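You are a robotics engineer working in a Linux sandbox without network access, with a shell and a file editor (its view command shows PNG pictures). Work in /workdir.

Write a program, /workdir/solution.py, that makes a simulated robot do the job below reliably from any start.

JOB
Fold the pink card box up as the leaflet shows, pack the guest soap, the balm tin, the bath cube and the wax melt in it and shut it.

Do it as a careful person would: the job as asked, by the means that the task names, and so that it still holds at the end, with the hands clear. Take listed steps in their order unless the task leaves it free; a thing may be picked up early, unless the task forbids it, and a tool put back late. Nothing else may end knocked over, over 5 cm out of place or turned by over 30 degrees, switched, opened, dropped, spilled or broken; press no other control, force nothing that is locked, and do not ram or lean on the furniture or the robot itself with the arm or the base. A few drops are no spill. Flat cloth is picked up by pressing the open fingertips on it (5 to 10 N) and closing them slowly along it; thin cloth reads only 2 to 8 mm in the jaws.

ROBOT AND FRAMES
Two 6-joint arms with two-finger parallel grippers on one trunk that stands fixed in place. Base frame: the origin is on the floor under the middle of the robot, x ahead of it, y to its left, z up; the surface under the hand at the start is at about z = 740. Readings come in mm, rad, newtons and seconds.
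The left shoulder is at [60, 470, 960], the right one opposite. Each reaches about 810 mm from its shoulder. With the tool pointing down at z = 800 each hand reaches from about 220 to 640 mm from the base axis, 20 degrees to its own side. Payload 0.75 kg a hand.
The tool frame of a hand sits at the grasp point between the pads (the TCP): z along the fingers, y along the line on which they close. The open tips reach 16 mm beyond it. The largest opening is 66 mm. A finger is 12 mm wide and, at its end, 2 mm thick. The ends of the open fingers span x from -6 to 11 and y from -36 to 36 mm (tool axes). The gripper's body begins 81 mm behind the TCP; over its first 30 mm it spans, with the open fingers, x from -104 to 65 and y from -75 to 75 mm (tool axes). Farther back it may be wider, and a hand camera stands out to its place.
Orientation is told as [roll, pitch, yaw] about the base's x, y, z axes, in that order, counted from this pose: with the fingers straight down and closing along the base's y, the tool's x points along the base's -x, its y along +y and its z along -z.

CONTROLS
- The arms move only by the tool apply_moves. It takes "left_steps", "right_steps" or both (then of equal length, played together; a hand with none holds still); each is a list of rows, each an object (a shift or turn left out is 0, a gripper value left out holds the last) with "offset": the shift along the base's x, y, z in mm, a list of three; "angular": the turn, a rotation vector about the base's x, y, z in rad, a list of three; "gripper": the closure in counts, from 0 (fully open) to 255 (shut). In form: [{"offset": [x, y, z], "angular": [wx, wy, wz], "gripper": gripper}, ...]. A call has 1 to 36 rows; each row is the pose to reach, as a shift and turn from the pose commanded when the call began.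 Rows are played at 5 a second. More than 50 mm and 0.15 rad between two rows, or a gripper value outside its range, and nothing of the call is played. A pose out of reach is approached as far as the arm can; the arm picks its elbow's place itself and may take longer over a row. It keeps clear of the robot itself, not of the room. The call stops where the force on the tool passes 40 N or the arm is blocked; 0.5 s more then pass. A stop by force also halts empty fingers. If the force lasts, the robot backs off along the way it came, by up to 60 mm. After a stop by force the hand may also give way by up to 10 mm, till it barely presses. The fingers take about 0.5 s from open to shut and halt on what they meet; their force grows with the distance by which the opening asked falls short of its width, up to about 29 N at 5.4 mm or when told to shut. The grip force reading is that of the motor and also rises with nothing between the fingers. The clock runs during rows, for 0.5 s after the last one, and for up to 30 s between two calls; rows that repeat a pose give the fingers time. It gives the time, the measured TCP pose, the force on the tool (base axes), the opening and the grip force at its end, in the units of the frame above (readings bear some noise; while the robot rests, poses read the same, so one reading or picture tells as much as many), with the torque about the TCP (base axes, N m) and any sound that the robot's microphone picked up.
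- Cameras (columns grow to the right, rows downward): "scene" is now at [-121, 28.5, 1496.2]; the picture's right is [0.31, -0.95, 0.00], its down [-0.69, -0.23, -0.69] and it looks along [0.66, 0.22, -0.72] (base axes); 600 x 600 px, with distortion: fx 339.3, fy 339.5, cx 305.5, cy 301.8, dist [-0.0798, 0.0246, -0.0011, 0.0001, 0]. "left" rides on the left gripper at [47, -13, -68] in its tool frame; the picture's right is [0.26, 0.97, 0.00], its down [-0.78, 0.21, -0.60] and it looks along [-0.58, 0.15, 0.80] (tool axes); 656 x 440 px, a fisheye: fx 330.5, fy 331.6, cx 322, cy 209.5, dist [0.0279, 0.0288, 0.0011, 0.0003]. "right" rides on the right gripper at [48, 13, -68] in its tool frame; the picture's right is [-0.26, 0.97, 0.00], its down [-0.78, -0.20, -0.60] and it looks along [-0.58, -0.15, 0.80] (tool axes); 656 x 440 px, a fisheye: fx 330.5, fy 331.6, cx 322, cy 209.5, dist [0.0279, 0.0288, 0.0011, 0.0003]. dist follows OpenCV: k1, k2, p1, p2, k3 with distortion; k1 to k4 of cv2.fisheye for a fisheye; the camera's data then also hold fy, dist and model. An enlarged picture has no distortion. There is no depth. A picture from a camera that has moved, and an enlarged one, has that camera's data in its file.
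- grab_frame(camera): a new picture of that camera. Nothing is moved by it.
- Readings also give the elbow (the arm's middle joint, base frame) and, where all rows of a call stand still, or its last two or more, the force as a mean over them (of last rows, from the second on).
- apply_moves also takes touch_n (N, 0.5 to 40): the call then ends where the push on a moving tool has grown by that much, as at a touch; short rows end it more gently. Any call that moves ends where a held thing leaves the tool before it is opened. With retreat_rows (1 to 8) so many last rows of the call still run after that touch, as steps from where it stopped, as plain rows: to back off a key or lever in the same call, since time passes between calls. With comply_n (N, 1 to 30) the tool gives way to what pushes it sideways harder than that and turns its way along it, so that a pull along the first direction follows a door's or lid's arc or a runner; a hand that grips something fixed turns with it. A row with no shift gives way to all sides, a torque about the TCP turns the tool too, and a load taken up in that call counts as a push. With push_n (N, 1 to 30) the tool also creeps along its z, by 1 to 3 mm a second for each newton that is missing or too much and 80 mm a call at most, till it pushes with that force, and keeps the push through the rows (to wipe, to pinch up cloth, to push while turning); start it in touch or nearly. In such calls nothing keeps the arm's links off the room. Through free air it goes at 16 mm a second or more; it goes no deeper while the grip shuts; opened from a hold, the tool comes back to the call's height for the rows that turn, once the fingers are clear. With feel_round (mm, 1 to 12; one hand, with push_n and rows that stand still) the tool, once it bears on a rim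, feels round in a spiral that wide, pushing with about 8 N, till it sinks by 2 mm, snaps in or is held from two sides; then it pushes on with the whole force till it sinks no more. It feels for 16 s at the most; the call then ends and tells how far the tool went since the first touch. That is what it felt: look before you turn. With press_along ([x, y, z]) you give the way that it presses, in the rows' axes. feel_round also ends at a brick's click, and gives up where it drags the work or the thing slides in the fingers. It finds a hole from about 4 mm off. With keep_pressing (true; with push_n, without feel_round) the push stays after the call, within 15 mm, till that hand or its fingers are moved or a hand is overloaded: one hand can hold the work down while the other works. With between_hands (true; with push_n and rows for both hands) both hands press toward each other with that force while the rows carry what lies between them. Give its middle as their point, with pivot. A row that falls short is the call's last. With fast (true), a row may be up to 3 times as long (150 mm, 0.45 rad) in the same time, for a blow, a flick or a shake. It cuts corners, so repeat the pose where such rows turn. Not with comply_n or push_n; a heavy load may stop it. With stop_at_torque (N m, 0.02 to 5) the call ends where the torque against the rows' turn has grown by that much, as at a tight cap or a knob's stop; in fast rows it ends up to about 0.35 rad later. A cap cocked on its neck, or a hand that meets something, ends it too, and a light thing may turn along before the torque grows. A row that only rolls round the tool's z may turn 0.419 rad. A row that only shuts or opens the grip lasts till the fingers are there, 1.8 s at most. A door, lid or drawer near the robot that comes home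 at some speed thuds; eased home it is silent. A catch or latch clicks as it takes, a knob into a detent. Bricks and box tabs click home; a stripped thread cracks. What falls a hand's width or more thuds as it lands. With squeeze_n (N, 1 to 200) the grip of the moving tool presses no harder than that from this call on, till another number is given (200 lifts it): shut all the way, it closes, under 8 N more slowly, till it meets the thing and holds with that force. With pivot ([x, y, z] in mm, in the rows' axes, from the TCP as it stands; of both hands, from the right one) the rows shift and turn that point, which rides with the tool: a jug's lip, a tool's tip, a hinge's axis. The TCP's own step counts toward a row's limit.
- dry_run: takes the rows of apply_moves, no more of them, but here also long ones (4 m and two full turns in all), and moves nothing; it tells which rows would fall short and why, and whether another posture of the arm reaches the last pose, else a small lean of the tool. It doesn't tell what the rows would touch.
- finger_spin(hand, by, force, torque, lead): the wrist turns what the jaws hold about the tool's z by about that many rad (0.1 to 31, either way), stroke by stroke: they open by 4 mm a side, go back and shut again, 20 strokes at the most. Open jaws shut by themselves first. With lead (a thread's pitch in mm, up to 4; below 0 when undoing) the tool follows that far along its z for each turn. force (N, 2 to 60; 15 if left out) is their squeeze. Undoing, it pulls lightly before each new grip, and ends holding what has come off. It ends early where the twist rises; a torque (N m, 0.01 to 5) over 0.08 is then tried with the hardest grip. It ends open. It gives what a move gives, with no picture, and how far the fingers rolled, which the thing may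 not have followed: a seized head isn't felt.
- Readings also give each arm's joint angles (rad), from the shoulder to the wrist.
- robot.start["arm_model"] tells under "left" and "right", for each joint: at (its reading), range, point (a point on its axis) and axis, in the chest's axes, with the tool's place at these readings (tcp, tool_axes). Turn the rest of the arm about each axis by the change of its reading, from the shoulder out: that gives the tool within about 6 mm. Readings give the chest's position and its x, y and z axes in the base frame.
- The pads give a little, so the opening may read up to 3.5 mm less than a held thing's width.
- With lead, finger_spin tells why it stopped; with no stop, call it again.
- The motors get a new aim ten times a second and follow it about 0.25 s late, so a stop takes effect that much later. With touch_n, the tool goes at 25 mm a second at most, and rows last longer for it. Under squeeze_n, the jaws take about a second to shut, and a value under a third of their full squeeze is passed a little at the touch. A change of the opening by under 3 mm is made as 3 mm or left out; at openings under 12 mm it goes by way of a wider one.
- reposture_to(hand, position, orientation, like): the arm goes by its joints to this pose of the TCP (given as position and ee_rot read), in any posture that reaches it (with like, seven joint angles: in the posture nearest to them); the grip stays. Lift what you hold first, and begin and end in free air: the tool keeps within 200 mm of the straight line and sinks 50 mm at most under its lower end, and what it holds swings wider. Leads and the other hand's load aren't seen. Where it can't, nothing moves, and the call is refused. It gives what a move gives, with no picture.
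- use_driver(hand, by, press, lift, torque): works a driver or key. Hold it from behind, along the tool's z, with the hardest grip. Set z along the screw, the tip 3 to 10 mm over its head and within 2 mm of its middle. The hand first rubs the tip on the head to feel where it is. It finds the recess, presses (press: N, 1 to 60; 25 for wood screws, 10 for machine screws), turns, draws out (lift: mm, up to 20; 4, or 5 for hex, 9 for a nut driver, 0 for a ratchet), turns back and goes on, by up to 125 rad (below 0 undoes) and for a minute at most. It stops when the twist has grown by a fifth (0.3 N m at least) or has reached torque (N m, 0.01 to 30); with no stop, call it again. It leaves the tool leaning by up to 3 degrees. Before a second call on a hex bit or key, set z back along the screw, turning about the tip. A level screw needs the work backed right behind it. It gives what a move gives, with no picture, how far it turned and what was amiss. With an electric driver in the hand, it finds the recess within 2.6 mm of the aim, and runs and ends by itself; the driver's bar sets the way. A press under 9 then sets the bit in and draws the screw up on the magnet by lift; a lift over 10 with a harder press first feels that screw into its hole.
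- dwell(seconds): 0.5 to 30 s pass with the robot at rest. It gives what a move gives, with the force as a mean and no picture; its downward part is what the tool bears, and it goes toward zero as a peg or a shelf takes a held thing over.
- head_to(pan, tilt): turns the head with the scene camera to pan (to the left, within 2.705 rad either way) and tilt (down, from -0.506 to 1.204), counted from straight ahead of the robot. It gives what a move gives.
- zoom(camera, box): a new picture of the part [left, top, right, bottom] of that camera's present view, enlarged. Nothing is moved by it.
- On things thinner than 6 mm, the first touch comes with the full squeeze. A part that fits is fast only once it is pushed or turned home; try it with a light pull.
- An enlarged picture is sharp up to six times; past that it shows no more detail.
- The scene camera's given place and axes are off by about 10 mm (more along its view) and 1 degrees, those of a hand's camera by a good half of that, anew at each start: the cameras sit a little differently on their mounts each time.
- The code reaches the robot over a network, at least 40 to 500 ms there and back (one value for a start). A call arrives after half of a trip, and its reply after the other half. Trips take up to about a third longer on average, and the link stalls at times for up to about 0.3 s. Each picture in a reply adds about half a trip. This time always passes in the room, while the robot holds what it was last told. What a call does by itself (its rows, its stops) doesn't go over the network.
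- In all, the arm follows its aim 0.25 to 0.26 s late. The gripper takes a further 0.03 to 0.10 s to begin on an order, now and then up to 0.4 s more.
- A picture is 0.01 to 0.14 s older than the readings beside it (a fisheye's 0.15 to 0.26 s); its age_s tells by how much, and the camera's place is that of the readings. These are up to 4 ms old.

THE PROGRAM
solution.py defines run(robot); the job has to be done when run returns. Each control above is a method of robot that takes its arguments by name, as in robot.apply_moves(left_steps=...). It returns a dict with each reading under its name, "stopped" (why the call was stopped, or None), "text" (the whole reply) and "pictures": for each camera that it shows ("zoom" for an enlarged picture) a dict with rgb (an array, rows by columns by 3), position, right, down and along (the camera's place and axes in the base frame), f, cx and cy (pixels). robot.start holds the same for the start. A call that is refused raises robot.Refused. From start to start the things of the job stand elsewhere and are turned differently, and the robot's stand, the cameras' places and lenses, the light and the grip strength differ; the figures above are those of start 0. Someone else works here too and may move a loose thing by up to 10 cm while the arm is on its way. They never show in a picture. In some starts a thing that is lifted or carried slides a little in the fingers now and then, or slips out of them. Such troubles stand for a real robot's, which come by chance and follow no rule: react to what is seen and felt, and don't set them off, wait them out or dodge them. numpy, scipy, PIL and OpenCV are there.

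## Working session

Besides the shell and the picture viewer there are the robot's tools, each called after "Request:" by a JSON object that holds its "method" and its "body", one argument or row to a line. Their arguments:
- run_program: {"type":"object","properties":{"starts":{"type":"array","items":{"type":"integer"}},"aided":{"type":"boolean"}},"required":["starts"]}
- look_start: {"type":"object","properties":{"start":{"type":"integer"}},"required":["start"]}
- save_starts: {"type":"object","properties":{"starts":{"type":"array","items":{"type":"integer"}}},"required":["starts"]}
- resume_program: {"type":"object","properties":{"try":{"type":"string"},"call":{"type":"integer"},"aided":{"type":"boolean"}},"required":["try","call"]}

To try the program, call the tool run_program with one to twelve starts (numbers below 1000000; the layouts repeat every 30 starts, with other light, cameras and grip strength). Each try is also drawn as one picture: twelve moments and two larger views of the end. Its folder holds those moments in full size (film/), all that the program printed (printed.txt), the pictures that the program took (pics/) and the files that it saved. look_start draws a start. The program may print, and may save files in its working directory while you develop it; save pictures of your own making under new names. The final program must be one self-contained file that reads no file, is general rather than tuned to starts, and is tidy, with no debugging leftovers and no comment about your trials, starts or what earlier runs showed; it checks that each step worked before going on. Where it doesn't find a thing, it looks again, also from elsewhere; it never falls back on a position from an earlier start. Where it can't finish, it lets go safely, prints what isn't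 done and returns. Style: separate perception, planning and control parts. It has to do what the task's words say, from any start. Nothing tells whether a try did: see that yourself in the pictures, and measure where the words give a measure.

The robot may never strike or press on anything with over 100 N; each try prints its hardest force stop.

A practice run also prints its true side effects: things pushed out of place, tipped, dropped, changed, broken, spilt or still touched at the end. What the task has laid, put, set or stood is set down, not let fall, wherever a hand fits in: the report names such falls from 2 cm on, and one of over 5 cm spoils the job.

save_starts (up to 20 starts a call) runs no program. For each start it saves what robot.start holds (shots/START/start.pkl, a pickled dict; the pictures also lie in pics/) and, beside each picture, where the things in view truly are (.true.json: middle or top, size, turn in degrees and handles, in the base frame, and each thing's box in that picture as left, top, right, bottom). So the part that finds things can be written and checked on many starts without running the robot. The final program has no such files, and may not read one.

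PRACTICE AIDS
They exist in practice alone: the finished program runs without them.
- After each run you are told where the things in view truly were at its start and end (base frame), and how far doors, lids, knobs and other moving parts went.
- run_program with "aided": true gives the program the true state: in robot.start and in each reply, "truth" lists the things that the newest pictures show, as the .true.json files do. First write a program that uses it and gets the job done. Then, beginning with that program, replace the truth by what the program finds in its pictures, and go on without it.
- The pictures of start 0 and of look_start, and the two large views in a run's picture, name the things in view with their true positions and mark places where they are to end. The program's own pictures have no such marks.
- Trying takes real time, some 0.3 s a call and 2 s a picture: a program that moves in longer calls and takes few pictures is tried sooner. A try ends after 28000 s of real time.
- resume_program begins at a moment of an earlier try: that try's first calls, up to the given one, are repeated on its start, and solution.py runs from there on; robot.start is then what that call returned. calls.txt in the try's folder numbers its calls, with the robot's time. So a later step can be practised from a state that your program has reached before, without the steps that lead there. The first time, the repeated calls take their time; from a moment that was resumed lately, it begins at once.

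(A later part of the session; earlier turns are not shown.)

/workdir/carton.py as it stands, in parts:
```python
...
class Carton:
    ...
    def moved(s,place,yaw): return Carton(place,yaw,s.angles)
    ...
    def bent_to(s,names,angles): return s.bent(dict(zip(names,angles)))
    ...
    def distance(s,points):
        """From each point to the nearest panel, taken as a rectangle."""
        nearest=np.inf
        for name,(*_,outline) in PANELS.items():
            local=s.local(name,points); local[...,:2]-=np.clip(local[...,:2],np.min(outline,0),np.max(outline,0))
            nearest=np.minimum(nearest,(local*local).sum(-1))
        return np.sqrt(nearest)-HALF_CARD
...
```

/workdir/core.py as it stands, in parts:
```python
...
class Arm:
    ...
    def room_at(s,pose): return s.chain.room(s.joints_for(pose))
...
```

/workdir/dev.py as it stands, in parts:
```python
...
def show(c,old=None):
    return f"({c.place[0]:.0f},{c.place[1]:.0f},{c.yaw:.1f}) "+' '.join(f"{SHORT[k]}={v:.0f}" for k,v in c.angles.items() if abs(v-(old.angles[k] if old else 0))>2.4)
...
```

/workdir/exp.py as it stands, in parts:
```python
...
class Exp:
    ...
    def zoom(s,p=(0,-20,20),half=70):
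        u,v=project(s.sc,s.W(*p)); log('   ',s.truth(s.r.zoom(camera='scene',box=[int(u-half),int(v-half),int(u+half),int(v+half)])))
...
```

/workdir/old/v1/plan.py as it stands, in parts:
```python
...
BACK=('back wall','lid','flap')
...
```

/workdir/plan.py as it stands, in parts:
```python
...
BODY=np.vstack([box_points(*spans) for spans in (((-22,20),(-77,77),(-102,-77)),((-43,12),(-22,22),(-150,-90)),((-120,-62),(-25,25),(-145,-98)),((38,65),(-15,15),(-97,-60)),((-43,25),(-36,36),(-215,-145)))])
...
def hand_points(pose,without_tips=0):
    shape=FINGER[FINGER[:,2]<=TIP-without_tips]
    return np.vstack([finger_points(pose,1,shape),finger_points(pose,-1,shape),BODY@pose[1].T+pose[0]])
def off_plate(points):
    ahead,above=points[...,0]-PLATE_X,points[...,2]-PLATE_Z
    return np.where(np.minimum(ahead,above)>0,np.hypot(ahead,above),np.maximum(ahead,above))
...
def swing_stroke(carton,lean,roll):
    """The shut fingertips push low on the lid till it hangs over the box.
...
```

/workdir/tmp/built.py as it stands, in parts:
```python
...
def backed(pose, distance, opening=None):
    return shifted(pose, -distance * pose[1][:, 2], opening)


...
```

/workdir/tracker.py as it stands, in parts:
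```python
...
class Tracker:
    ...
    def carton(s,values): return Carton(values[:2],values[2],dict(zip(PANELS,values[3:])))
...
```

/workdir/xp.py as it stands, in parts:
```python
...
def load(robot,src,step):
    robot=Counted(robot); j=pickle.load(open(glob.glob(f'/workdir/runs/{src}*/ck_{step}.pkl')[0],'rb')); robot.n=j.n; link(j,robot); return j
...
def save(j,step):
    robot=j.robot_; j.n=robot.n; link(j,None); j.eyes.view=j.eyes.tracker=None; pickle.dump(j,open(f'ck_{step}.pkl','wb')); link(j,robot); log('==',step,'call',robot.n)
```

View /workdir/tmp/b.png

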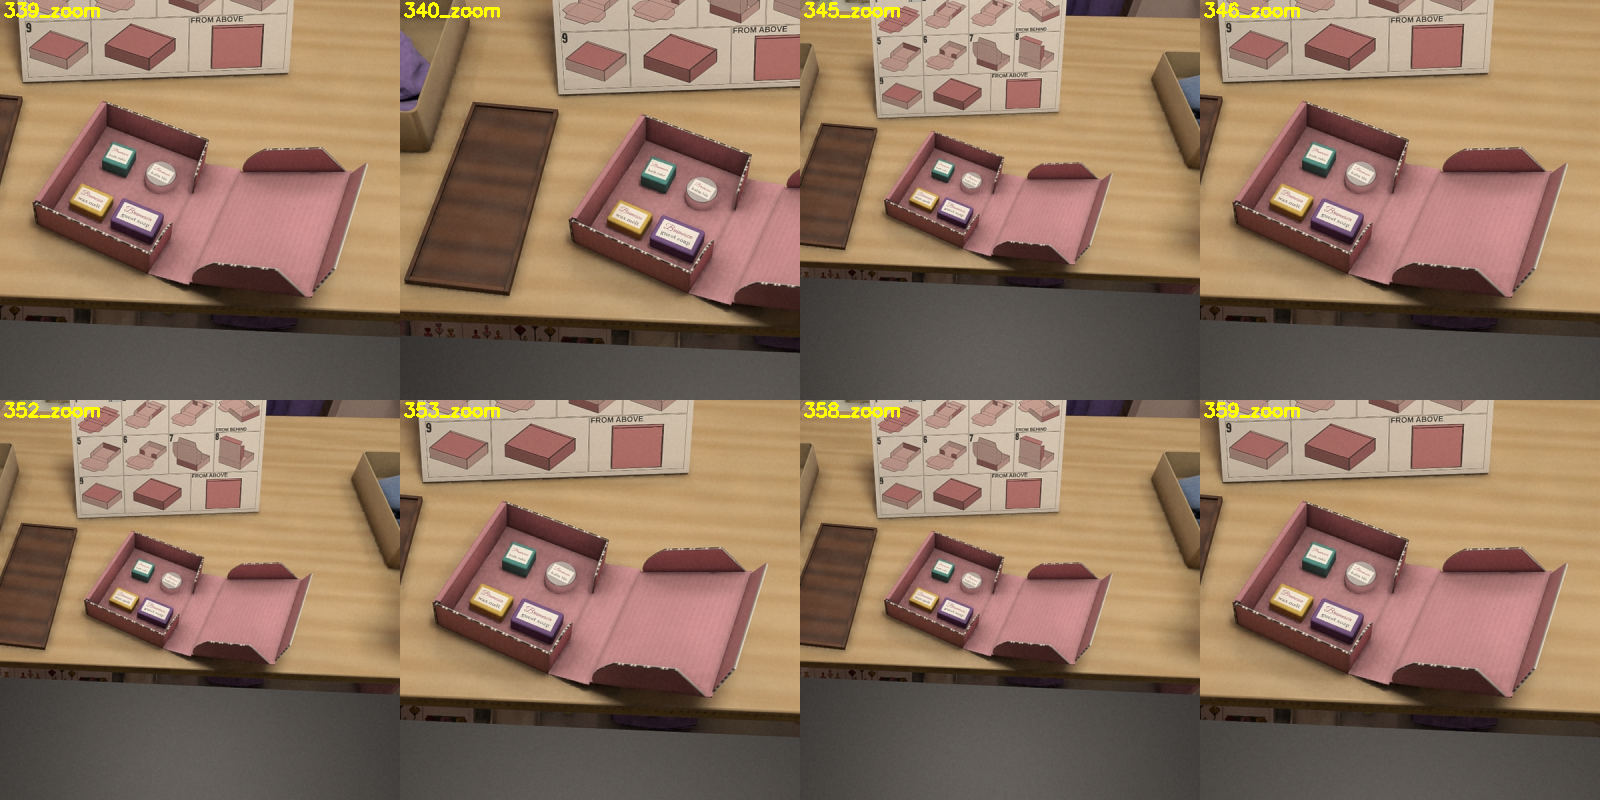

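Request:
{"method": "resume_program", "body": {
  "try": "116_start217",
  "call": 75,
  "aided": true
}}

```text
start 217: the program ran to its end; ended at 217 s after 3 calls; force stops 0; side effects: none; picture: runs/118_start217/film.png
truly, at the start (base frame, mm): pink card box middle [408.0, -66.0, 741.0], turned -180.0 degrees; guest soap middle [395.0, 257.0, 757.0], turned -91.0 degrees; pink card box inside top [408.0, -68.0, 743.0], turned -180.0 degrees; balm tin middle [461.0, 229.0, 755.0], turned -95.0 degrees; bath cube middle [529.0, 253.0, 758.0], turned -102.0 degrees; wax melt middle [595.0, 227.0, 755.0], turned -89.0 degrees; pink card box right side middle [286.0, -67.0, 741.0], turned to 0.0 degrees (shut 90.0, open 0.0); treat tray middle [493.0, 232.0, 745.0], turned -95.0 degrees; pink card box right back ear middle [287.0, -174.0, 741.0], turned to 0.0 degrees (shut 90.0, open 0.0); pink card box back wall middle [409.0, -174.0, 741.0], turned to -0.0 degrees (shut 90.0, open 0.0); pink card box right front ear middle [286.0, 40.0, 741.0], turned to -0.0 degrees (shut 90.0, open 0.0); pink card box front wall middle [408.0, 41.0, 741.0], turned to -0.0 degrees (shut 90.0, open 0.0); pink card box wall top middle [408.0, 70.0, 741.0], turned to -0.0 degrees (shut 90.0, open 0.0); pink card box inner wall middle [408.0, 98.0, 741.0], turned to -0.0 degrees (shut 90.0, open 0.0); pink card box left side middle [531.0, -66.0, 741.0], turned to 0.0 degrees (shut 90.0, open 0.0); pink card box left back ear middle [531.0, -173.0, 741.0], turned to 0.0 degrees (shut 90.0, open 0.0)
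truly, at the end (base frame, mm): pink card box middle [339.0, -73.0, 742.0], turned -147.0 degrees; guest soap middle [395.0, 257.0, 757.0], turned -91.0 degrees; pink card box inside top [340.0, -74.0, 744.0], turned -147.0 degrees; balm tin middle [461.0, 229.0, 755.0], turned -95.0 degrees; bath cube middle [529.0, 253.0, 758.0], turned -102.0 degrees; wax melt middle [595.0, 227.0, 755.0], turned -89.0 degrees; pink card box left front ear middle [382.0, 84.0, 742.0], turned to 0.3 degrees (shut 90.0, open 0.0); pink card box left side middle [441.0, -5.0, 742.0], turned to 0.2 degrees (shut 90.0, open 0.0); pink card box lid middle [454.0, -246.0, 757.0], turned to 13.2 degrees (shut 90.0, open 0.0); pink card box lid flap middle [506.0, -325.0, 778.0], turned to 1.3 degrees (shut 90.0, open 0.0); pink card box left lid wing middle [549.0, -187.0, 758.0], turned to 0.2 degrees (shut 90.0, open 0.0); pink card box right lid wing middle [362.0, -310.0, 758.0], turned to 0.1 degrees (shut 90.0, open 0.0); pink card box front wall middle [280.0, 17.0, 742.0], turned to 0.3 degrees (shut 90.0, open 0.0); pink card box back wall middle [398.0, -162.0, 742.0], turned to -1.5 degrees (shut 90.0, open 0.0); pink card box wall top middle [264.0, 41.0, 742.0], turned to -0.2 degrees (shut 90.0, open 0.0); pink card box left back ear middle [500.0, -95.0, 743.0], turned to 0.1 degrees (shut 90.0, open 0.0)
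truly, parts that move: pink card box right side turns from 90 (shut) to 0 (open) degrees: 0 at the start, 0 to 0.1 on the way, 0.1 at the end; pink card box right back ear turns from 90 (shut) to 0 (open) degrees: 0 at the start, 0 to 0.1 on the way, 0.1 at the end; pink card box back wall turns from 90 (shut) to 0 (open) degrees: -0 at the start, -2.9 to -0 on the way, -1.5 at the end; pink card box right front ear turns from 90 (shut) to 0 (open) degrees: -0 at the start, -0 to -0 on the way, 0 at the end; pink card box front wall turns from 90 (shut) to 0 (open) degrees: -0 at the start, -0 to 0.3 on the way, 0.3 at the end; pink card box wall top turns from 90 (shut) to 0 (open) degrees: -0 at the start, -0.2 to -0 on the way, -0.2 at the end; pink card box inner wall turns from 90 (shut) to 0 (open) degrees: -0 at the start, -0 to 0.2 on the way, 0.1 at the end; pink card box left side turns from 90 (shut) to 0 (open) degrees: 0 at the start, 0 to 0.2 on the way, 0.2 at the end
left [404.4, 56.1, 748.9] [-0.625, -0.344, -0.937] 0.0 [3.4, -2.2, 0.5]
right [470.0, -267.5, 832.2] [-0.021, 0.002, -1.536] 0.0 [-0.1, -0.9, -5.7]
{'name': 'pink card box', 'centre': [339.0, -73.0, 742.0]}
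{'name': 'pink card box inside'}
{'name': 'pink card box left front ear', 'centre': [382.0, 84.0, 742.0], 'pivot': [399.0, 60.0, 742.0], 'now': 0.3}
{'name': 'pink card box left side', 'centre': [441.0, -5.0, 742.0], 'pivot': [420.0, -20.0, 742.0], 'now': 0.2}
{'name': 'pink card box lid', 'centre': [454.0, -246.0, 757.0], 'pivot': [412.0, -183.0, 741.0], 'now': 13.2}
{'name': 'pink card box lid flap', 'centre': [506.0, -325.0, 778.0], 'pivot': [495.0, -308.0, 773.0], 'now': 1.3}
{'name': 'pink card box left lid wing', 'centre': [549.0, -187.0, 758.0], 'pivot': [531.0, -195.0, 757.0], 'now': 0.2}
{'name': 'pink card box right lid wing', 'centre': [362.0, -310.0, 758.0], 'pivot': [377.0, -297.0, 757.0], 'now': 0.1}
{'name': 'pink card box front wall', 'centre': [280.0, 17.0, 742.0], 'pivot': [294.0, -5.0, 742.0], 'now': 0.3}
{'name': 'pink card box back wall', 'centre': [398.0, -162.0, 742.0], 'pivot': [384.0, -141.0, 743.0], 'now': -1.5}
{'name': 'pink card box wall top', 'centre': [264.0, 41.0, 742.0], 'pivot': [266.0, 38.0, 742.0], 'now': -0.2}
{'name': 'pink card box left back ear', 'centre': [500.0, -95.0, 743.0], 'pivot': [485.0, -70.0, 743.0], 'now': 0.1}
```

Request:
{"method": "resume_program", "body": {
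  "try": "116_start217",
  "call": 73,
  "aided": true
}}

```text
start 217: the program ran to its end; ended at 212 s after 3 calls; force stops 0; side effects: treat box lid is still touched; picture: runs/119_start217/film.png
truly, at the start (base frame, mm): pink card box middle [408.0, -66.0, 741.0], turned -180.0 degrees; guest soap middle [395.0, 257.0, 757.0], turned -91.0 degrees; pink card box inside top [408.0, -68.0, 743.0], turned -180.0 degrees; balm tin middle [461.0, 229.0, 755.0], turned -95.0 degrees; bath cube middle [529.0, 253.0, 758.0], turned -102.0 degrees; wax melt middle [595.0, 227.0, 755.0], turned -89.0 degrees; pink card box right side middle [286.0, -67.0, 741.0], turned to 0.0 degrees (shut 90.0, open 0.0); treat tray middle [493.0, 232.0, 745.0], turned -95.0 degrees; pink card box right back ear middle [287.0, -174.0, 741.0], turned to 0.0 degrees (shut 90.0, open 0.0); pink card box back wall middle [409.0, -174.0, 741.0], turned to -0.0 degrees (shut 90.0, open 0.0); pink card box right front ear middle [286.0, 40.0, 741.0], turned to -0.0 degrees (shut 90.0, open 0.0); pink card box front wall middle [408.0, 41.0, 741.0], turned to -0.0 degrees (shut 90.0, open 0.0); pink card box wall top middle [408.0, 70.0, 741.0], turned to -0.0 degrees (shut 90.0, open 0.0); pink card box inner wall middle [408.0, 98.0, 741.0], turned to -0.0 degrees (shut 90.0, open 0.0); pink card box left side middle [531.0, -66.0, 741.0], turned to 0.0 degrees (shut 90.0, open 0.0); pink card box left back ear middle [531.0, -173.0, 741.0], turned to 0.0 degrees (shut 90.0, open 0.0)
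truly, at the end (base frame, mm): pink card box middle [355.0, -56.0, 752.0], turned -151.0 degrees; guest soap middle [395.0, 257.0, 757.0], turned -91.0 degrees; pink card box inside top [356.0, -58.0, 753.0], turned -151.0 degrees; balm tin middle [461.0, 229.0, 755.0], turned -95.0 degrees; bath cube middle [529.0, 253.0, 758.0], turned -102.0 degrees; wax melt middle [595.0, 227.0, 755.0], turned -89.0 degrees; pink card box lid middle [457.0, -239.0, 741.0], turned to 6.2 degrees (shut 90.0, open 0.0); pink card box lid flap middle [504.0, -324.0, 742.0], turned to 1.3 degrees (shut 90.0, open 0.0); pink card box left front ear middle [410.0, 97.0, 758.0], turned to 0.1 degrees (shut 90.0, open 0.0); pink card box left side middle [462.0, 3.0, 752.0], turned to 0.1 degrees (shut 90.0, open 0.0); pink card box right lid wing middle [361.0, -296.0, 742.0], turned to 0.1 degrees (shut 90.0, open 0.0); pink card box left lid wing middle [556.0, -188.0, 742.0], turned to 0.2 degrees (shut 90.0, open 0.0); pink card box back wall middle [407.0, -150.0, 744.0], turned to -2.9 degrees (shut 90.0, open 0.0); pink card box front wall middle [303.0, 37.0, 758.0], turned to -0.0 degrees (shut 90.0, open 0.0); pink card box wall top middle [289.0, 62.0, 759.0], turned to -0.1 degrees (shut 90.0, open 0.0); treat tray middle [493.0, 232.0, 745.0], turned -95.0 degrees
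truly, parts that move: pink card box right side turns from 90 (shut) to 0 (open) degrees: 0 at the start, 0 to 0.1 on the way, 0.1 at the end; pink card box right back ear turns from 90 (shut) to 0 (open) degrees: 0 at the start, 0 to 0.1 on the way, 0.1 at the end; pink card box back wall turns from 90 (shut) to 0 (open) degrees: -0 at the start, -2.9 to -0 on the way, -2.9 at the end; pink card box right front ear turns from 90 (shut) to 0 (open) degrees: -0 at the start, -0 to -0 on the way, 0 at the end; pink card box front wall turns from 90 (shut) to 0 (open) degrees: -0 at the start, -0 to -0 on the way, -0 at the end; pink card box wall top turns from 90 (shut) to 0 (open) degrees: -0 at the start, -0.2 to -0 on the way, -0.1 at the end; pink card box inner wall turns from 90 (shut) to 0 (open) degrees: -0 at the start, -0 to 0.2 on the way, 0.2 at the end; pink card box left side turns from 90 (shut) to 0 (open) degrees: 0 at the start, 0 to 0.1 on the way, 0.1 at the end
left [434.7, 66.5, 797.9] [-0.61, -0.333, -0.928] 65.9 [-10.2, 6.4, 2.3]
right [477.1, -282.7, 759.1] [-0.026, 0.002, -1.534] 0.0 [-6.0, -1.6, 5.0]
{'name': 'pink card box', 'centre': [355.0, -57.0, 753.0]}
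{'name': 'pink card box inside'}
{'name': 'pink card box lid', 'centre': [457.0, -239.0, 741.0], 'pivot': [419.0, -172.0, 741.0], 'now': 7.0}
{'name': 'pink card box lid flap', 'centre': [504.0, -324.0, 742.0], 'pivot': [494.0, -306.0, 741.0], 'now': 1.3}
{'name': 'pink card box left front ear', 'centre': [410.0, 96.0, 761.0], 'pivot': [425.0, 71.0, 759.0], 'now': 0.1}
{'name': 'pink card box left side', 'centre': [462.0, 3.0, 753.0], 'pivot': [440.0, -10.0, 753.0], 'now': 0.1}
{'name': 'pink card box right lid wing', 'centre': [361.0, -296.0, 742.0], 'pivot': [376.0, -284.0, 741.0], 'now': 0.1}
{'name': 'pink card box left lid wing', 'centre': [556.0, -188.0, 742.0], 'pivot': [537.0, -194.0, 741.0], 'now': 0.2}
{'name': 'pink card box back wall', 'centre': [407.0, -150.0, 745.0], 'pivot': [395.0, -128.0, 748.0], 'now': -2.9}
{'name': 'pink card box front wall', 'centre': [303.0, 37.0, 761.0], 'pivot': [316.0, 15.0, 759.0], 'now': -0.0}
{'name': 'pink card box wall top', 'centre': [289.0, 62.0, 763.0], 'pivot': [291.0, 59.0, 763.0], 'now': -0.1}
```

```bash
cd /workdir; cat > /tmp/t224.py <<'E'
import sys,pickle; sys.path.insert(0,'/workdir')
import dev,geo
from dev import *
j=pickle.load(open('/workdir/runs/117_start224/ck_21.pkl','rb')); print(show(j.carton))
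import os; os.chdir('/workdir/tmp')
tree=cKDTree(j.plan.obstacles); arm=j.arms['right']
for B,L in ((28,20),(25,14),(23,12),(20,10),(15,8)):
    c=j.carton.moved((408,-7),-24).bent_to(BACK,(B,L,46))
    for lean,roll in product((-45,-30,-15),(240,270,300)):
        path=swing_stroke(c,lean,roll)[0]; P=[hand_points(p,20) for p in path]
        print(B,L,lean,roll,'joint %.0f'%min(150*arm.room_at(p) for p in path),'table %.0f'%min(p[-len(BODY):,2].min()-TABLE for p in P),'obst %.0f'%min(tree.query(p)[0].min() for p in P),'plate %.0f'%min(off_plate(p).min() for p in P),'carton %.1f'%c.distance(hand_points(path[0],30)).min(),'tipz %.0f'%(hand_points(path[0])[:,2].min()-TABLE), 'back %.0f'%(150*arm.room_at(backed(path[0],115))))
E
python3 /tmp/t224.py; grep -h -A7 "== 3 " runs/115_*/log.txt runs/117_*/log.txt | grep -E "tilt=[0-9] |tilt=1[0-4]|plan left" | head -40
```

```text
(408,-1,-23.2) F=90 T=80 I=100 B=26 L=12 P=110 fs=90 ffe=90 fbe=85 fw=93 ns=90 nfe=90 nbe=85 nw=88
28 20 -45 240 joint 15 table 25 obst 118 plate 140 carton 4.7 tipz 25 back 29
28 20 -45 270 joint 60 table 26 obst 113 plate 143 carton 6.2 tipz 26 back 82
28 20 -45 300 joint 59 table 32 obst 109 plate 152 carton 5.1 tipz 32 back 82
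28 20 -30 240 joint -16 table 31 obst 143 plate 105 carton 5.4 tipz 31 back -2
28 20 -30 270 joint 64 table 33 obst 140 plate 108 carton 5.7 tipz 33 back 78
28 20 -30 300 joint 80 table 39 obst 145 plate 118 carton 5.7 tipz 39 back 106
28 20 -15 240 joint -10 table 35 obst 193 plate 70 carton 5.8 tipz 35 back 18
28 20 -15 270 joint 25 table 35 obst 193 plate 72 carton 8.1 tipz 35 back 36
28 20 -15 300 joint 68 table 39 obst 193 plate 87 carton 6.1 tipz 39 back 88
25 14 -45 240 joint 6 table 5 obst 108 plate 136 carton 4.0 tipz 5 back 21
25 14 -45 270 joint 60 table 8 obst 103 plate 139 carton 5.7 tipz 8 back 76
25 14 -45 300 joint 59 table 12 obst 101 plate 144 carton 4.3 tipz 12 back 75
25 14 -30 240 joint -9 table 11 obst 132 plate 100 carton 3.1 tipz 11 back -12
25 14 -30 270 joint 54 table 14 obst 133 plate 103 carton 5.1 tipz 14 back 69
25 14 -30 300 joint 79 table 18 obst 135 plate 110 carton 4.8 tipz 18 back 97
25 14 -15 240 joint -10 table 15 obst 186 plate 65 carton 1.7 tipz 15 back 32
25 14 -15 270 joint 15 table 19 obst 190 plate 68 carton 5.6 tipz 19 back 24
25 14 -15 300 joint 68 table 19 obst 183 plate 75 carton 5.1 tipz 19 back 87
23 12 -45 240 joint 2 table -5 obst 104 plate 135 carton 3.7 tipz -5 back 18
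23 12 -45 270 joint 60 table -0 obst 100 plate 137 carton 5.6 tipz -0 back 72
23 12 -45 300 joint 59 table 1 obst 100 plate 142 carton 4.0 tipz 1 back 71
23 12 -30 240 joint -13 table 0 obst 129 plate 98 carton 2.2 tipz 0 back -9
23 12 -30 270 joint 50 table 5 obst 131 plate 101 carton 1.0 tipz 5 back 65
23 12 -30 300 joint 74 table 8 obst 130 plate 107 carton 2.5 tipz 8 back 92
23 12 -15 240 joint -10 table 4 obst 184 plate 63 carton -1.1 tipz 4 back 38
23 12 -15 270 joint 10 table 9 obst 189 plate 66 carton 5.2 tipz 9 back 18
23 12 -15 300 joint 68 table 8 obst 179 plate 72 carton 4.7 tipz 8 back 88
20 10 -45 240 joint -2 table -18 obst 102 plate 133 carton 3.0 tipz -18 back 14
20 10 -45 270 joint 58 table -12 obst 99 plate 136 carton -0.2 tipz -12 back 68
20 10 -45 300 joint 56 table -12 obst 97 plate 141 carton 3.2 tipz -12 back 66
20 10 -30 240 joint -8 table -13 obst 126 plate 97 carton 1.6 tipz -13 back -4
20 10 -30 270 joint 44 table -8 obst 130 plate 100 carton -1.3 tipz -8 back 59
20 10 -30 300 joint 67 table -6 obst 125 plate 105 carton 2.9 tipz -6 back 86
20 10 -15 240 joint -10 table -10 obst 182 plate 61 carton 0.4 tipz -10 back 47
20 10 -15 270 joint 3 table -4 obst 188 plate 64 carton 3.9 tipz -4 back 10
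20 10 -15 300 joint 68 table -6 obst 175 plate 69 carton 2.1 tipz -6 back 86
15 8 -45 240 joint -7 table -37 obst 100 plate 132 carton 1.4 tipz -37 back 9
15 8 -45 270 joint 50 table -30 obst 97 plate 135 carton 0.8 tipz -30 back 60
15 8 -45 300 joint 47 table -32 obst 96 plate 139 carton 1.0 tipz -32 back 57
15 8 -30 240 joint -4 table -33 obst 126 plate 95 carton 0.7 tipz -33 back 3
15 8 -30 270 joint 37 table -26 obst 129 plate 98 carton -1.0 tipz -26 back 52
15 8 -30 300 joint 56 table -27 obst 121 plate 104 carton 2.7 tipz -27 back 75
15 8 -15 240 joint -10 table -30 obst 182 plate 59 carton 0.7 tipz -30 back 57
15 8 -15 270 joint -5 table -24 obst 188 plate 62 carton -0.0 tipz -24 back -0
15 8 -15 300 joint 59 table -27 obst 172 plate 68 carton -0.6 tipz -27 back 75
    65 (373,-37,29.0) tilt=10 L=10  
  plan left (60, 45, 28, -1) margin 27
    66 (409,-35,33.9) tilt=9 L=10  
  plan left (60, 45, 28, -1) margin 26
    66 (375,-39,29.0) tilt=8 L=9  
  plan left (60, 45, 28, -1) margin 25
    67 (378,-36,30.7) tilt=10 L=10  
  plan left (60, 45, 28, -1) margin 20
    65 (367,-47,30.3) tilt=10 L=10  
  plan left (60, 52, 28, -1) margin 30
    64 (402,-35,35.9) tilt=9 L=10  
  plan left (60, 52, 28, -1) margin 30
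    67 (376,-62,29.2) tilt=9 L=10  
  plan left (60, 45, 28, -1) margin 23
    60 (370,-52,29.4) tilt=9 L=10  
  plan left (60, 45, 28, -1) margin 20
    68 (377,-42,28.0) tilt=7 L=7  
  plan left (60, 45, 28, -1) margin 26
    62 (376,-41,31.4) tilt=8 L=9  
  plan left (60, 52, 28, -1) margin 30
    68 (369,-59,29.1) tilt=8 L=10  
  plan left (60, 45, 28, -1) margin 27
    70 (378,-41,30.2) tilt=8 L=9  
  plan left (60, 45, 28, -1) margin 21
    72 (364,-62,28.9) tilt=11 L=11  
  plan left (60, 45, 28, -1) margin 27
    61 (380,-46,30.0) tilt=9 L=10  
  plan left (60, 45, 28, -1) margin 25
```

```bash
cd /workdir; sed -n '/== 1 /,/== 4 /p' runs/117_start217/log.txt | cut -c1-170; grep -n "class Eyes" -A75 vision.py | grep -n -A16 "def close_view\|def track"; cat lk.py | head -30; grep -h -A12 "== 2 " runs/115_*/log.txt | grep -E " L=|==" | grep -v tilt | cut -c1-90 | tr '\n' ';' | sed 's/== 2/\n/g'
```

```text
== 1 call 37 t 116.0
  plan left (0, 0, 0, 180) margin 30
  plan right (0, 0, 0, 0) margin 30
    42 (369,-53,31.8)   
  plan left (0, 0, 0, 0) margin 30
  plan right (0, 0, 0, 0) margin 30
    47 (364,-62,29.1)   
== 2 call 47 t 143.1
  plan left (1, 46, 30, 180) margin 15
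    51 (364,-62,29.2)   
  plan right (30,) margin 30
    58 (364,-62,29.1) L=5  
  plan right (30,) margin 30
    65 (364,-62,29.1) L=32  
== 3 call 65 t 179.6
  plan right (0, 0, 0, 0) margin 30
    72 (364,-62,28.9) tilt=11 L=11  
  plan left (60, 45, 28, -1) margin 27
    grip left 3.7 lag 2.0
    79 (366,-58,28.6) tilt=-0 L=21 fs=52  
    81 (371,-59,28.4) tilt=21 fw=3 nw=-7 ERR d(3.7,0.3,-0.1) nw-8 
  plan right (45, 58, 35, 1) margin 30
    grip right 4.4 lag 3.4
    89 (365,-55,29.0) tilt=-0 fw=-1 ns=56 nw=-1   ns~
    91 (365,-55,29.0) ns=53   ns~
== 4 call 91 t 247.2
6:197-    def close_view(s,points,border):
7-198-        """The scene camera's picture, enlarged round the points."""
8-199-        pixels=s.wide.project(points); limits=np.array(s.wide.rgb.shape[1::-1])
9-200-        scale=s.wide.picture['f']/950; size=int(np.clip(np.ptp(pixels,axis=0).max()+2*border*scale,520*scale,limits.min()))
10-201-        left,top=map(int,np.clip((pixels.min(0)+pixels.max(0)-size)/2,0,limits-size))
11-202-        picture=s.robot.zoom(camera='scene',box=[left,top,left+size,top+size])['pictures']['zoom']
12-203-        return View(picture,s.wide.camera)
13-204-    def register(s,blank):
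14-205-        """Sets the scene camera so that it sees the flat blank in this place."""
15-206-        sighting=sight_blank(s.close_view(blank_rim(blank)[0],60),blank)
16-207-        if not sighting: raise Setback('the outline of the blank was not found')
17-208-        s.wide=View(s.wide.picture,sighting[0])
18-209-    def first_look(s):
19-210-        """The blank and the room, to within a few centimetres."""
20-211-        for pan in (0.05,-0.3,0.4):
21-212-            s.robot.head_to(pan=pan,tilt=0.87); s.wide=View(s.picture('scene'))
22-213-            blank,score=find_carton(s.wide,Carton((420,-60),0),240,np.arange(-180,180,3))
--
38:229-    def track(s,expected,loose,shapes=()):
39-230-        """Looks for the carton where it is expected, then round that place, and then all over the table.
40-231-
41-232-        If it may have sprung into other shapes, the one that matches best is taken to start from."""
42-233-        for reach,turns in ((0,0),(130,40),(330,180))[bool(shapes):]:
43-234-            start=expected
44-235-            if reach:
45-236-                view=s.close_view(expected.surface(),1.3*reach)
46-237-                start,_=max((find_carton(view,expected.bent(shape),reach,sweep(-turns,turns,4)) for shape in ({},*shapes)),key=lambda match:match[1])
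47-238-            s.tracker=Tracker(s.close_view(start.surface(),45),start,loose,s.fixed); carton=s.tracker.fit(start)
48-239-            if s.tracker.share>(0.6 if reach else 0.86): return carton
49-240-        raise Setback('the carton cannot be made out')
50-241-    def find_treats(s,carton):
51-242-        """On the tray, in the box or near them."""
52-243-        s.treats={}; places=np.vstack([s.room.tray+np.outer((-150,150),spin(s.room.tray_yaw)[:,0]),carton.surface(['base'])])
53-244-        middle=(places.min(0)+places.max(0))/2
54-245-        for border in (70,220):
# dataset of looks
import sys,pickle,glob,os; sys.path.insert(0,'/workdir')
from dev import *
from PIL import Image
def looks(run):
    out=[]
    for d in sorted(glob.glob(f'/workdir/runs/{run}*')):
        if not os.path.exists(d+'/looks.pkl'): continue
        f=open(d+'/looks.pkl','rb'); files=sorted(glob.glob(d+'/pics/*zoom.png'),key=lambda p:int(os.path.basename(p).split('_')[0])); calls=[int(l.split()[0]) for l in open(d+'/calls.txt') if ' zoom' in l]; pics=dict(zip(calls[::-1],files[::-1]))
        while True:
            try: L=pickle.load(f)
            except EOFError: break
            L['dir']=os.path.basename(d); L['file']=pics.get(L['n']); out.append(L)
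    return out
def view_of(L):
    P={**L['picture'],'rgb':np.array(Image.open(L['file']).convert('RGB'))}; k=1100/P['f']
    if k<.9:
        n=int(600*k); k=n/600; P.update(rgb=cv2.resize(P['rgb'],(n,n),interpolation=cv2.INTER_AREA),f=P['f']*k,cx=(P['cx']+.5)*k-.5,cy=(P['cy']+.5)*k-.5)
        if 'fy' in P: P['fy']*=k
    return View(P,L['camera'])
def draw(im,view,c,col):
    k=im.shape[0]/view.rgb.shape[0]
    for name,(*_,o) in PANELS.items():
        cv2.polylines(im,[np.int32(((view.project(c.at(name,np.pad(o,((0,0),(0,1)))))+.5)*k-.5)*16)],True,col,1,cv2.LINE_AA,4)
def sheet(items,cols,S,path='/workdir/tmp/a.png'):
    W=np.zeros((((len(items)+cols-1)//cols)*S,cols*S,3),np.uint8)
    for i,(L,cs) in enumerate(items):
        v=view_of(L); im=cv2.resize(v.picture['rgb'],(S,S),interpolation=cv2.INTER_AREA)
        for c,col in cs: draw(im,v,c,col)
        cv2.putText(im,f"{L['dir'][:3]}/{L['dir'][9:]} {L['n']}",(3,14),0,.5,(255,255,0),1); W[i//cols*S:(i//cols+1)*S,i%cols*S:(i%cols+1)*S]=im

 call 42 t 123.2;    59 (374,-40,29.2) L=25  ;== 3 call 59 t 157.2;
 call 43 t 129.2;    60 (409,-36,34.0) L=30  ;== 3 call 60 t 167.8;
 call 43 t 124.7;    53 (376,-40,29.1) L=10  ;    60 (376,-41,29.0) L=28  ;== 3 call 60 t 155.0;
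 call 44 t 133.6;    54 (377,-37,31.2) L=12  ;    61 (378,-38,31.1) L=29  ;== 3 call 61 t 167.1;
 call 42 t 128.6;    52 (367,-50,31.1) L=5  ;    59 (368,-51,31.0) L=28  ;== 3 call 59 t 160.9;
 call 39 t 114.1;    50 (401,-36,36.2) L=5  ;    57 (401,-36,36.1) L=33  ;== 3 call 57 t 145.5;
 call 43 t 118.8;    54 (374,-63,29.7) L=5  ;    61 (374,-63,29.7) L=31  ;== 3 call 61 t 150.9;
 call 37 t 102.0;    47 (369,-52,29.8) L=5  ;    54 (369,-53,29.7) L=31  ;== 3 call 54 t 132.2;
 call 44 t 119.9;    62 (376,-44,28.6) L=26  ;== 3 call 62 t 153.5;
 call 39 t 116.1;    49 (376,-43,31.6) L=4  ;    56 (376,-44,31.5) L=27  ;== 3 call 56 t 145.5;
 call 43 t 118.1;    54 (368,-59,29.3) L=4  ;    61 (368,-59,29.2) L=32  ;== 3 call 61 t 152.5;
 call 47 t 151.7;    57 (379,-44,30.4) L=4  ;    64 (379,-44,30.4) L=29  ;== 3 call 64 t 187.9;
```

Request:
{"method": "resume_program", "body": {
  "try": "116_start217",
  "call": 74,
  "aided": true
}}

```text
start 217: the program ran to its end; ended at 215 s after 3 calls; force stops 0; side effects: treat box lid is still touched; treat box left side is still touched; picture: runs/120_start217/film.png
truly, at the start (base frame, mm): pink card box middle [408.0, -66.0, 741.0], turned -180.0 degrees; guest soap middle [395.0, 257.0, 757.0], turned -91.0 degrees; pink card box inside top [408.0, -68.0, 743.0], turned -180.0 degrees; balm tin middle [461.0, 229.0, 755.0], turned -95.0 degrees; bath cube middle [529.0, 253.0, 758.0], turned -102.0 degrees; wax melt middle [595.0, 227.0, 755.0], turned -89.0 degrees; pink card box right side middle [286.0, -67.0, 741.0], turned to 0.0 degrees (shut 90.0, open 0.0); treat tray middle [493.0, 232.0, 745.0], turned -95.0 degrees; pink card box right back ear middle [287.0, -174.0, 741.0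], turned to 0.0 degrees (shut 90.0, open 0.0); pink card box back wall middle [409.0, -174.0, 741.0], turned to -0.0 degrees (shut 90.0, open 0.0); pink card box right front ear middle [286.0, 40.0, 741.0], turned to -0.0 degrees (shut 90.0, open 0.0); pink card box front wall middle [408.0, 41.0, 741.0], turned to -0.0 degrees (shut 90.0, open 0.0); pink card box wall top middle [408.0, 70.0, 741.0], turned to -0.0 degrees (shut 90.0, open 0.0); pink card box inner wall middle [408.0, 98.0, 741.0], turned to -0.0 degrees (shut 90.0, open 0.0); pink card box left side middle [531.0, -66.0, 741.0], turned to 0.0 degrees (shut 90.0, open 0.0); pink card box left back ear middle [531.0, -173.0, 741.0], turned to 0.0 degrees (shut 90.0, open 0.0)
truly, at the end (base frame, mm): pink card box middle [355.0, -56.0, 748.0], turned -151.0 degrees; guest soap middle [395.0, 257.0, 757.0], turned -91.0 degrees; pink card box inside top [356.0, -58.0, 750.0], turned -151.0 degrees; balm tin middle [461.0, 229.0, 755.0], turned -95.0 degrees; bath cube middle [529.0, 253.0, 758.0], turned -102.0 degrees; wax melt middle [595.0, 227.0, 755.0], turned -89.0 degrees; pink card box lid middle [457.0, -239.0, 741.0], turned to 4.7 degrees (shut 90.0, open 0.0); pink card box left front ear middle [409.0, 97.0, 752.0], turned to 0.1 degrees (shut 90.0, open 0.0); pink card box lid flap middle [504.0, -324.0, 742.0], turned to 1.3 degrees (shut 90.0, open 0.0); pink card box left side middle [462.0, 3.0, 748.0], turned to 0.1 degrees (shut 90.0, open 0.0); pink card box right lid wing middle [361.0, -296.0, 742.0], turned to 0.1 degrees (shut 90.0, open 0.0); pink card box left lid wing middle [556.0, -187.0, 742.0], turned to 0.2 degrees (shut 90.0, open 0.0); pink card box front wall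 middle [303.0, 37.0, 752.0], turned to -0.0 degrees (shut 90.0, open 0.0); pink card box wall top middle [289.0, 63.0, 753.0], turned to -0.1 degrees (shut 90.0, open 0.0); pink card box back wall middle [407.0, -150.0, 744.0], turned to -2.9 degrees (shut 90.0, open 0.0); pink card box inner wall middle [275.0, 87.0, 753.0], turned to 0.1 degrees (shut 90.0, open 0.0)
truly, parts that move: pink card box right side turns from 90 (shut) to 0 (open) degrees: 0 at the start, 0 to 0 on the way, 0 at the end; pink card box right back ear turns from 90 (shut) to 0 (open) degrees: 0 at the start, 0 to 0 on the way, 0 at the end; pink card box back wall turns from 90 (shut) to 0 (open) degrees: -0 at the start, -2.9 to -0 on the way, -2.9 at the end; pink card box right front ear turns from 90 (shut) to 0 (open) degrees: -0 at the start, -0 to -0 on the way, -0 at the end; pink card box front wall turns from 90 (shut) to 0 (open) degrees: -0 at the start, -0 to -0 on the way, -0 at the end; pink card box wall top turns from 90 (shut) to 0 (open) degrees: -0 at the start, -0.1 to -0 on the way, -0.1 at the end; pink card box inner wall turns from 90 (shut) to 0 (open) degrees: -0 at the start, -0 to 0.1 on the way, 0.1 at the end; pink card box left side turns from 90 (shut) to 0 (open) degrees: 0 at the start, 0 to 0.1 on the way, 0.1 at the end
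left [414.9, 59.5, 758.4] [-0.617, -0.346, -0.925] 65.9 [11.1, -5.4, -4.1]
right [477.2, -282.7, 759.1] [-0.026, 0.002, -1.534] 0.0 [-5.8, -1.4, 5.0]
{'name': 'pink card box', 'centre': [355.0, -56.0, 750.0]}
{'name': 'pink card box inside'}
{'name': 'pink card box left front ear', 'centre': [410.0, 97.0, 755.0], 'pivot': [424.0, 72.0, 754.0], 'now': 0.1}
{'name': 'pink card box lid', 'centre': [457.0, -239.0, 741.0], 'pivot': [420.0, -172.0, 741.0], 'now': 5.6}
{'name': 'pink card box lid flap', 'centre': [504.0, -324.0, 742.0], 'pivot': [494.0, -306.0, 741.0], 'now': 1.3}
{'name': 'pink card box left side', 'centre': [462.0, 3.0, 750.0], 'pivot': [440.0, -9.0, 750.0], 'now': 0.1}
{'name': 'pink card box right lid wing', 'centre': [361.0, -296.0, 742.0], 'pivot': [376.0, -284.0, 741.0], 'now': 0.1}
{'name': 'pink card box left lid wing', 'centre': [556.0, -187.0, 742.0], 'pivot': [537.0, -194.0, 741.0], 'now': 0.2}
{'name': 'pink card box front wall', 'centre': [303.0, 37.0, 755.0], 'pivot': [316.0, 15.0, 754.0], 'now': -0.0}
{'name': 'pink card box wall top', 'centre': [289.0, 62.0, 757.0], 'pivot': [291.0, 59.0, 756.0], 'now': -0.1}
{'name': 'pink card box back wall', 'centre': [407.0, -150.0, 744.0], 'pivot': [395.0, -128.0, 746.0], 'now': -2.9}
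{'name': 'pink card box inner wall', 'centre': [275.0, 87.0, 758.0], 'pivot': [287.0, 65.0, 757.0], 'now': 0.1}
```

```bash
cd /workdir; python3 - <<'E'
from PIL import Image; import glob
W=Image.new('RGB',(1312+440,1320))
for r,run in enumerate(('119','120','118')):
    d=f'runs/{run}_start217/pics/'
    W.paste(Image.open(sorted(glob.glob(d+'*left.png'))[-1]),(0,440*r)); W.paste(Image.open(sorted(glob.glob(d+'*zoom.png'))[-1]).resize((440,440)),(656,440*r))
    im=Image.open(f'runs/{run}_start217/film.png'); 
W.crop((0,0,1096,1320)).save('tmp/a.png')
E
grep -h -A3 "== 3 " runs/11[0-5]_*/log.txt | grep -c "tilt"; for f in runs/1[01]*/log.txt; do sed -n '/== 3 /,/== 4 /p' $f | grep -E "SETBACK" | sed "s|^|$f|"; done | cut -c1-140 | tail -20;  for f in runs/1[01]*/log.txt; do sed -n '/== 8 /,/== 9 /p' $f | grep -E "SETBACK" | sed "s|^|8 $f|"; done | cut -c1-140 | tail
```

```text
12
runs/101_start56/log.txt  !! SETBACK the carton cannot be made out
runs/101_start56/log.txt  !! SETBACK the blank did not rise
8 runs/101_start55/log.txt  !! SETBACK the left hand cannot reach
8 runs/101_start55/log.txt  !! SETBACK the blank did not rise
8 runs/101_start56/log.txt  !! SETBACK the blank did not rise
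8 runs/107_start62/log.txt  !! SETBACK the blank did not rise
8 runs/107_start77/log.txt  !! SETBACK the blank did not rise
8 runs/107_start78/log.txt  !! SETBACK the blank did not rise
8 runs/107_start83/log.txt  !! SETBACK stopped in row 7 (left hand): the force on the tool passed its limit at 52 N (the readings are from a
8 runs/117_start224/log.txt  !! SETBACK stopped in row 2 (right hand): the force on the tool passed its limit at 40 N (the readings are from
```

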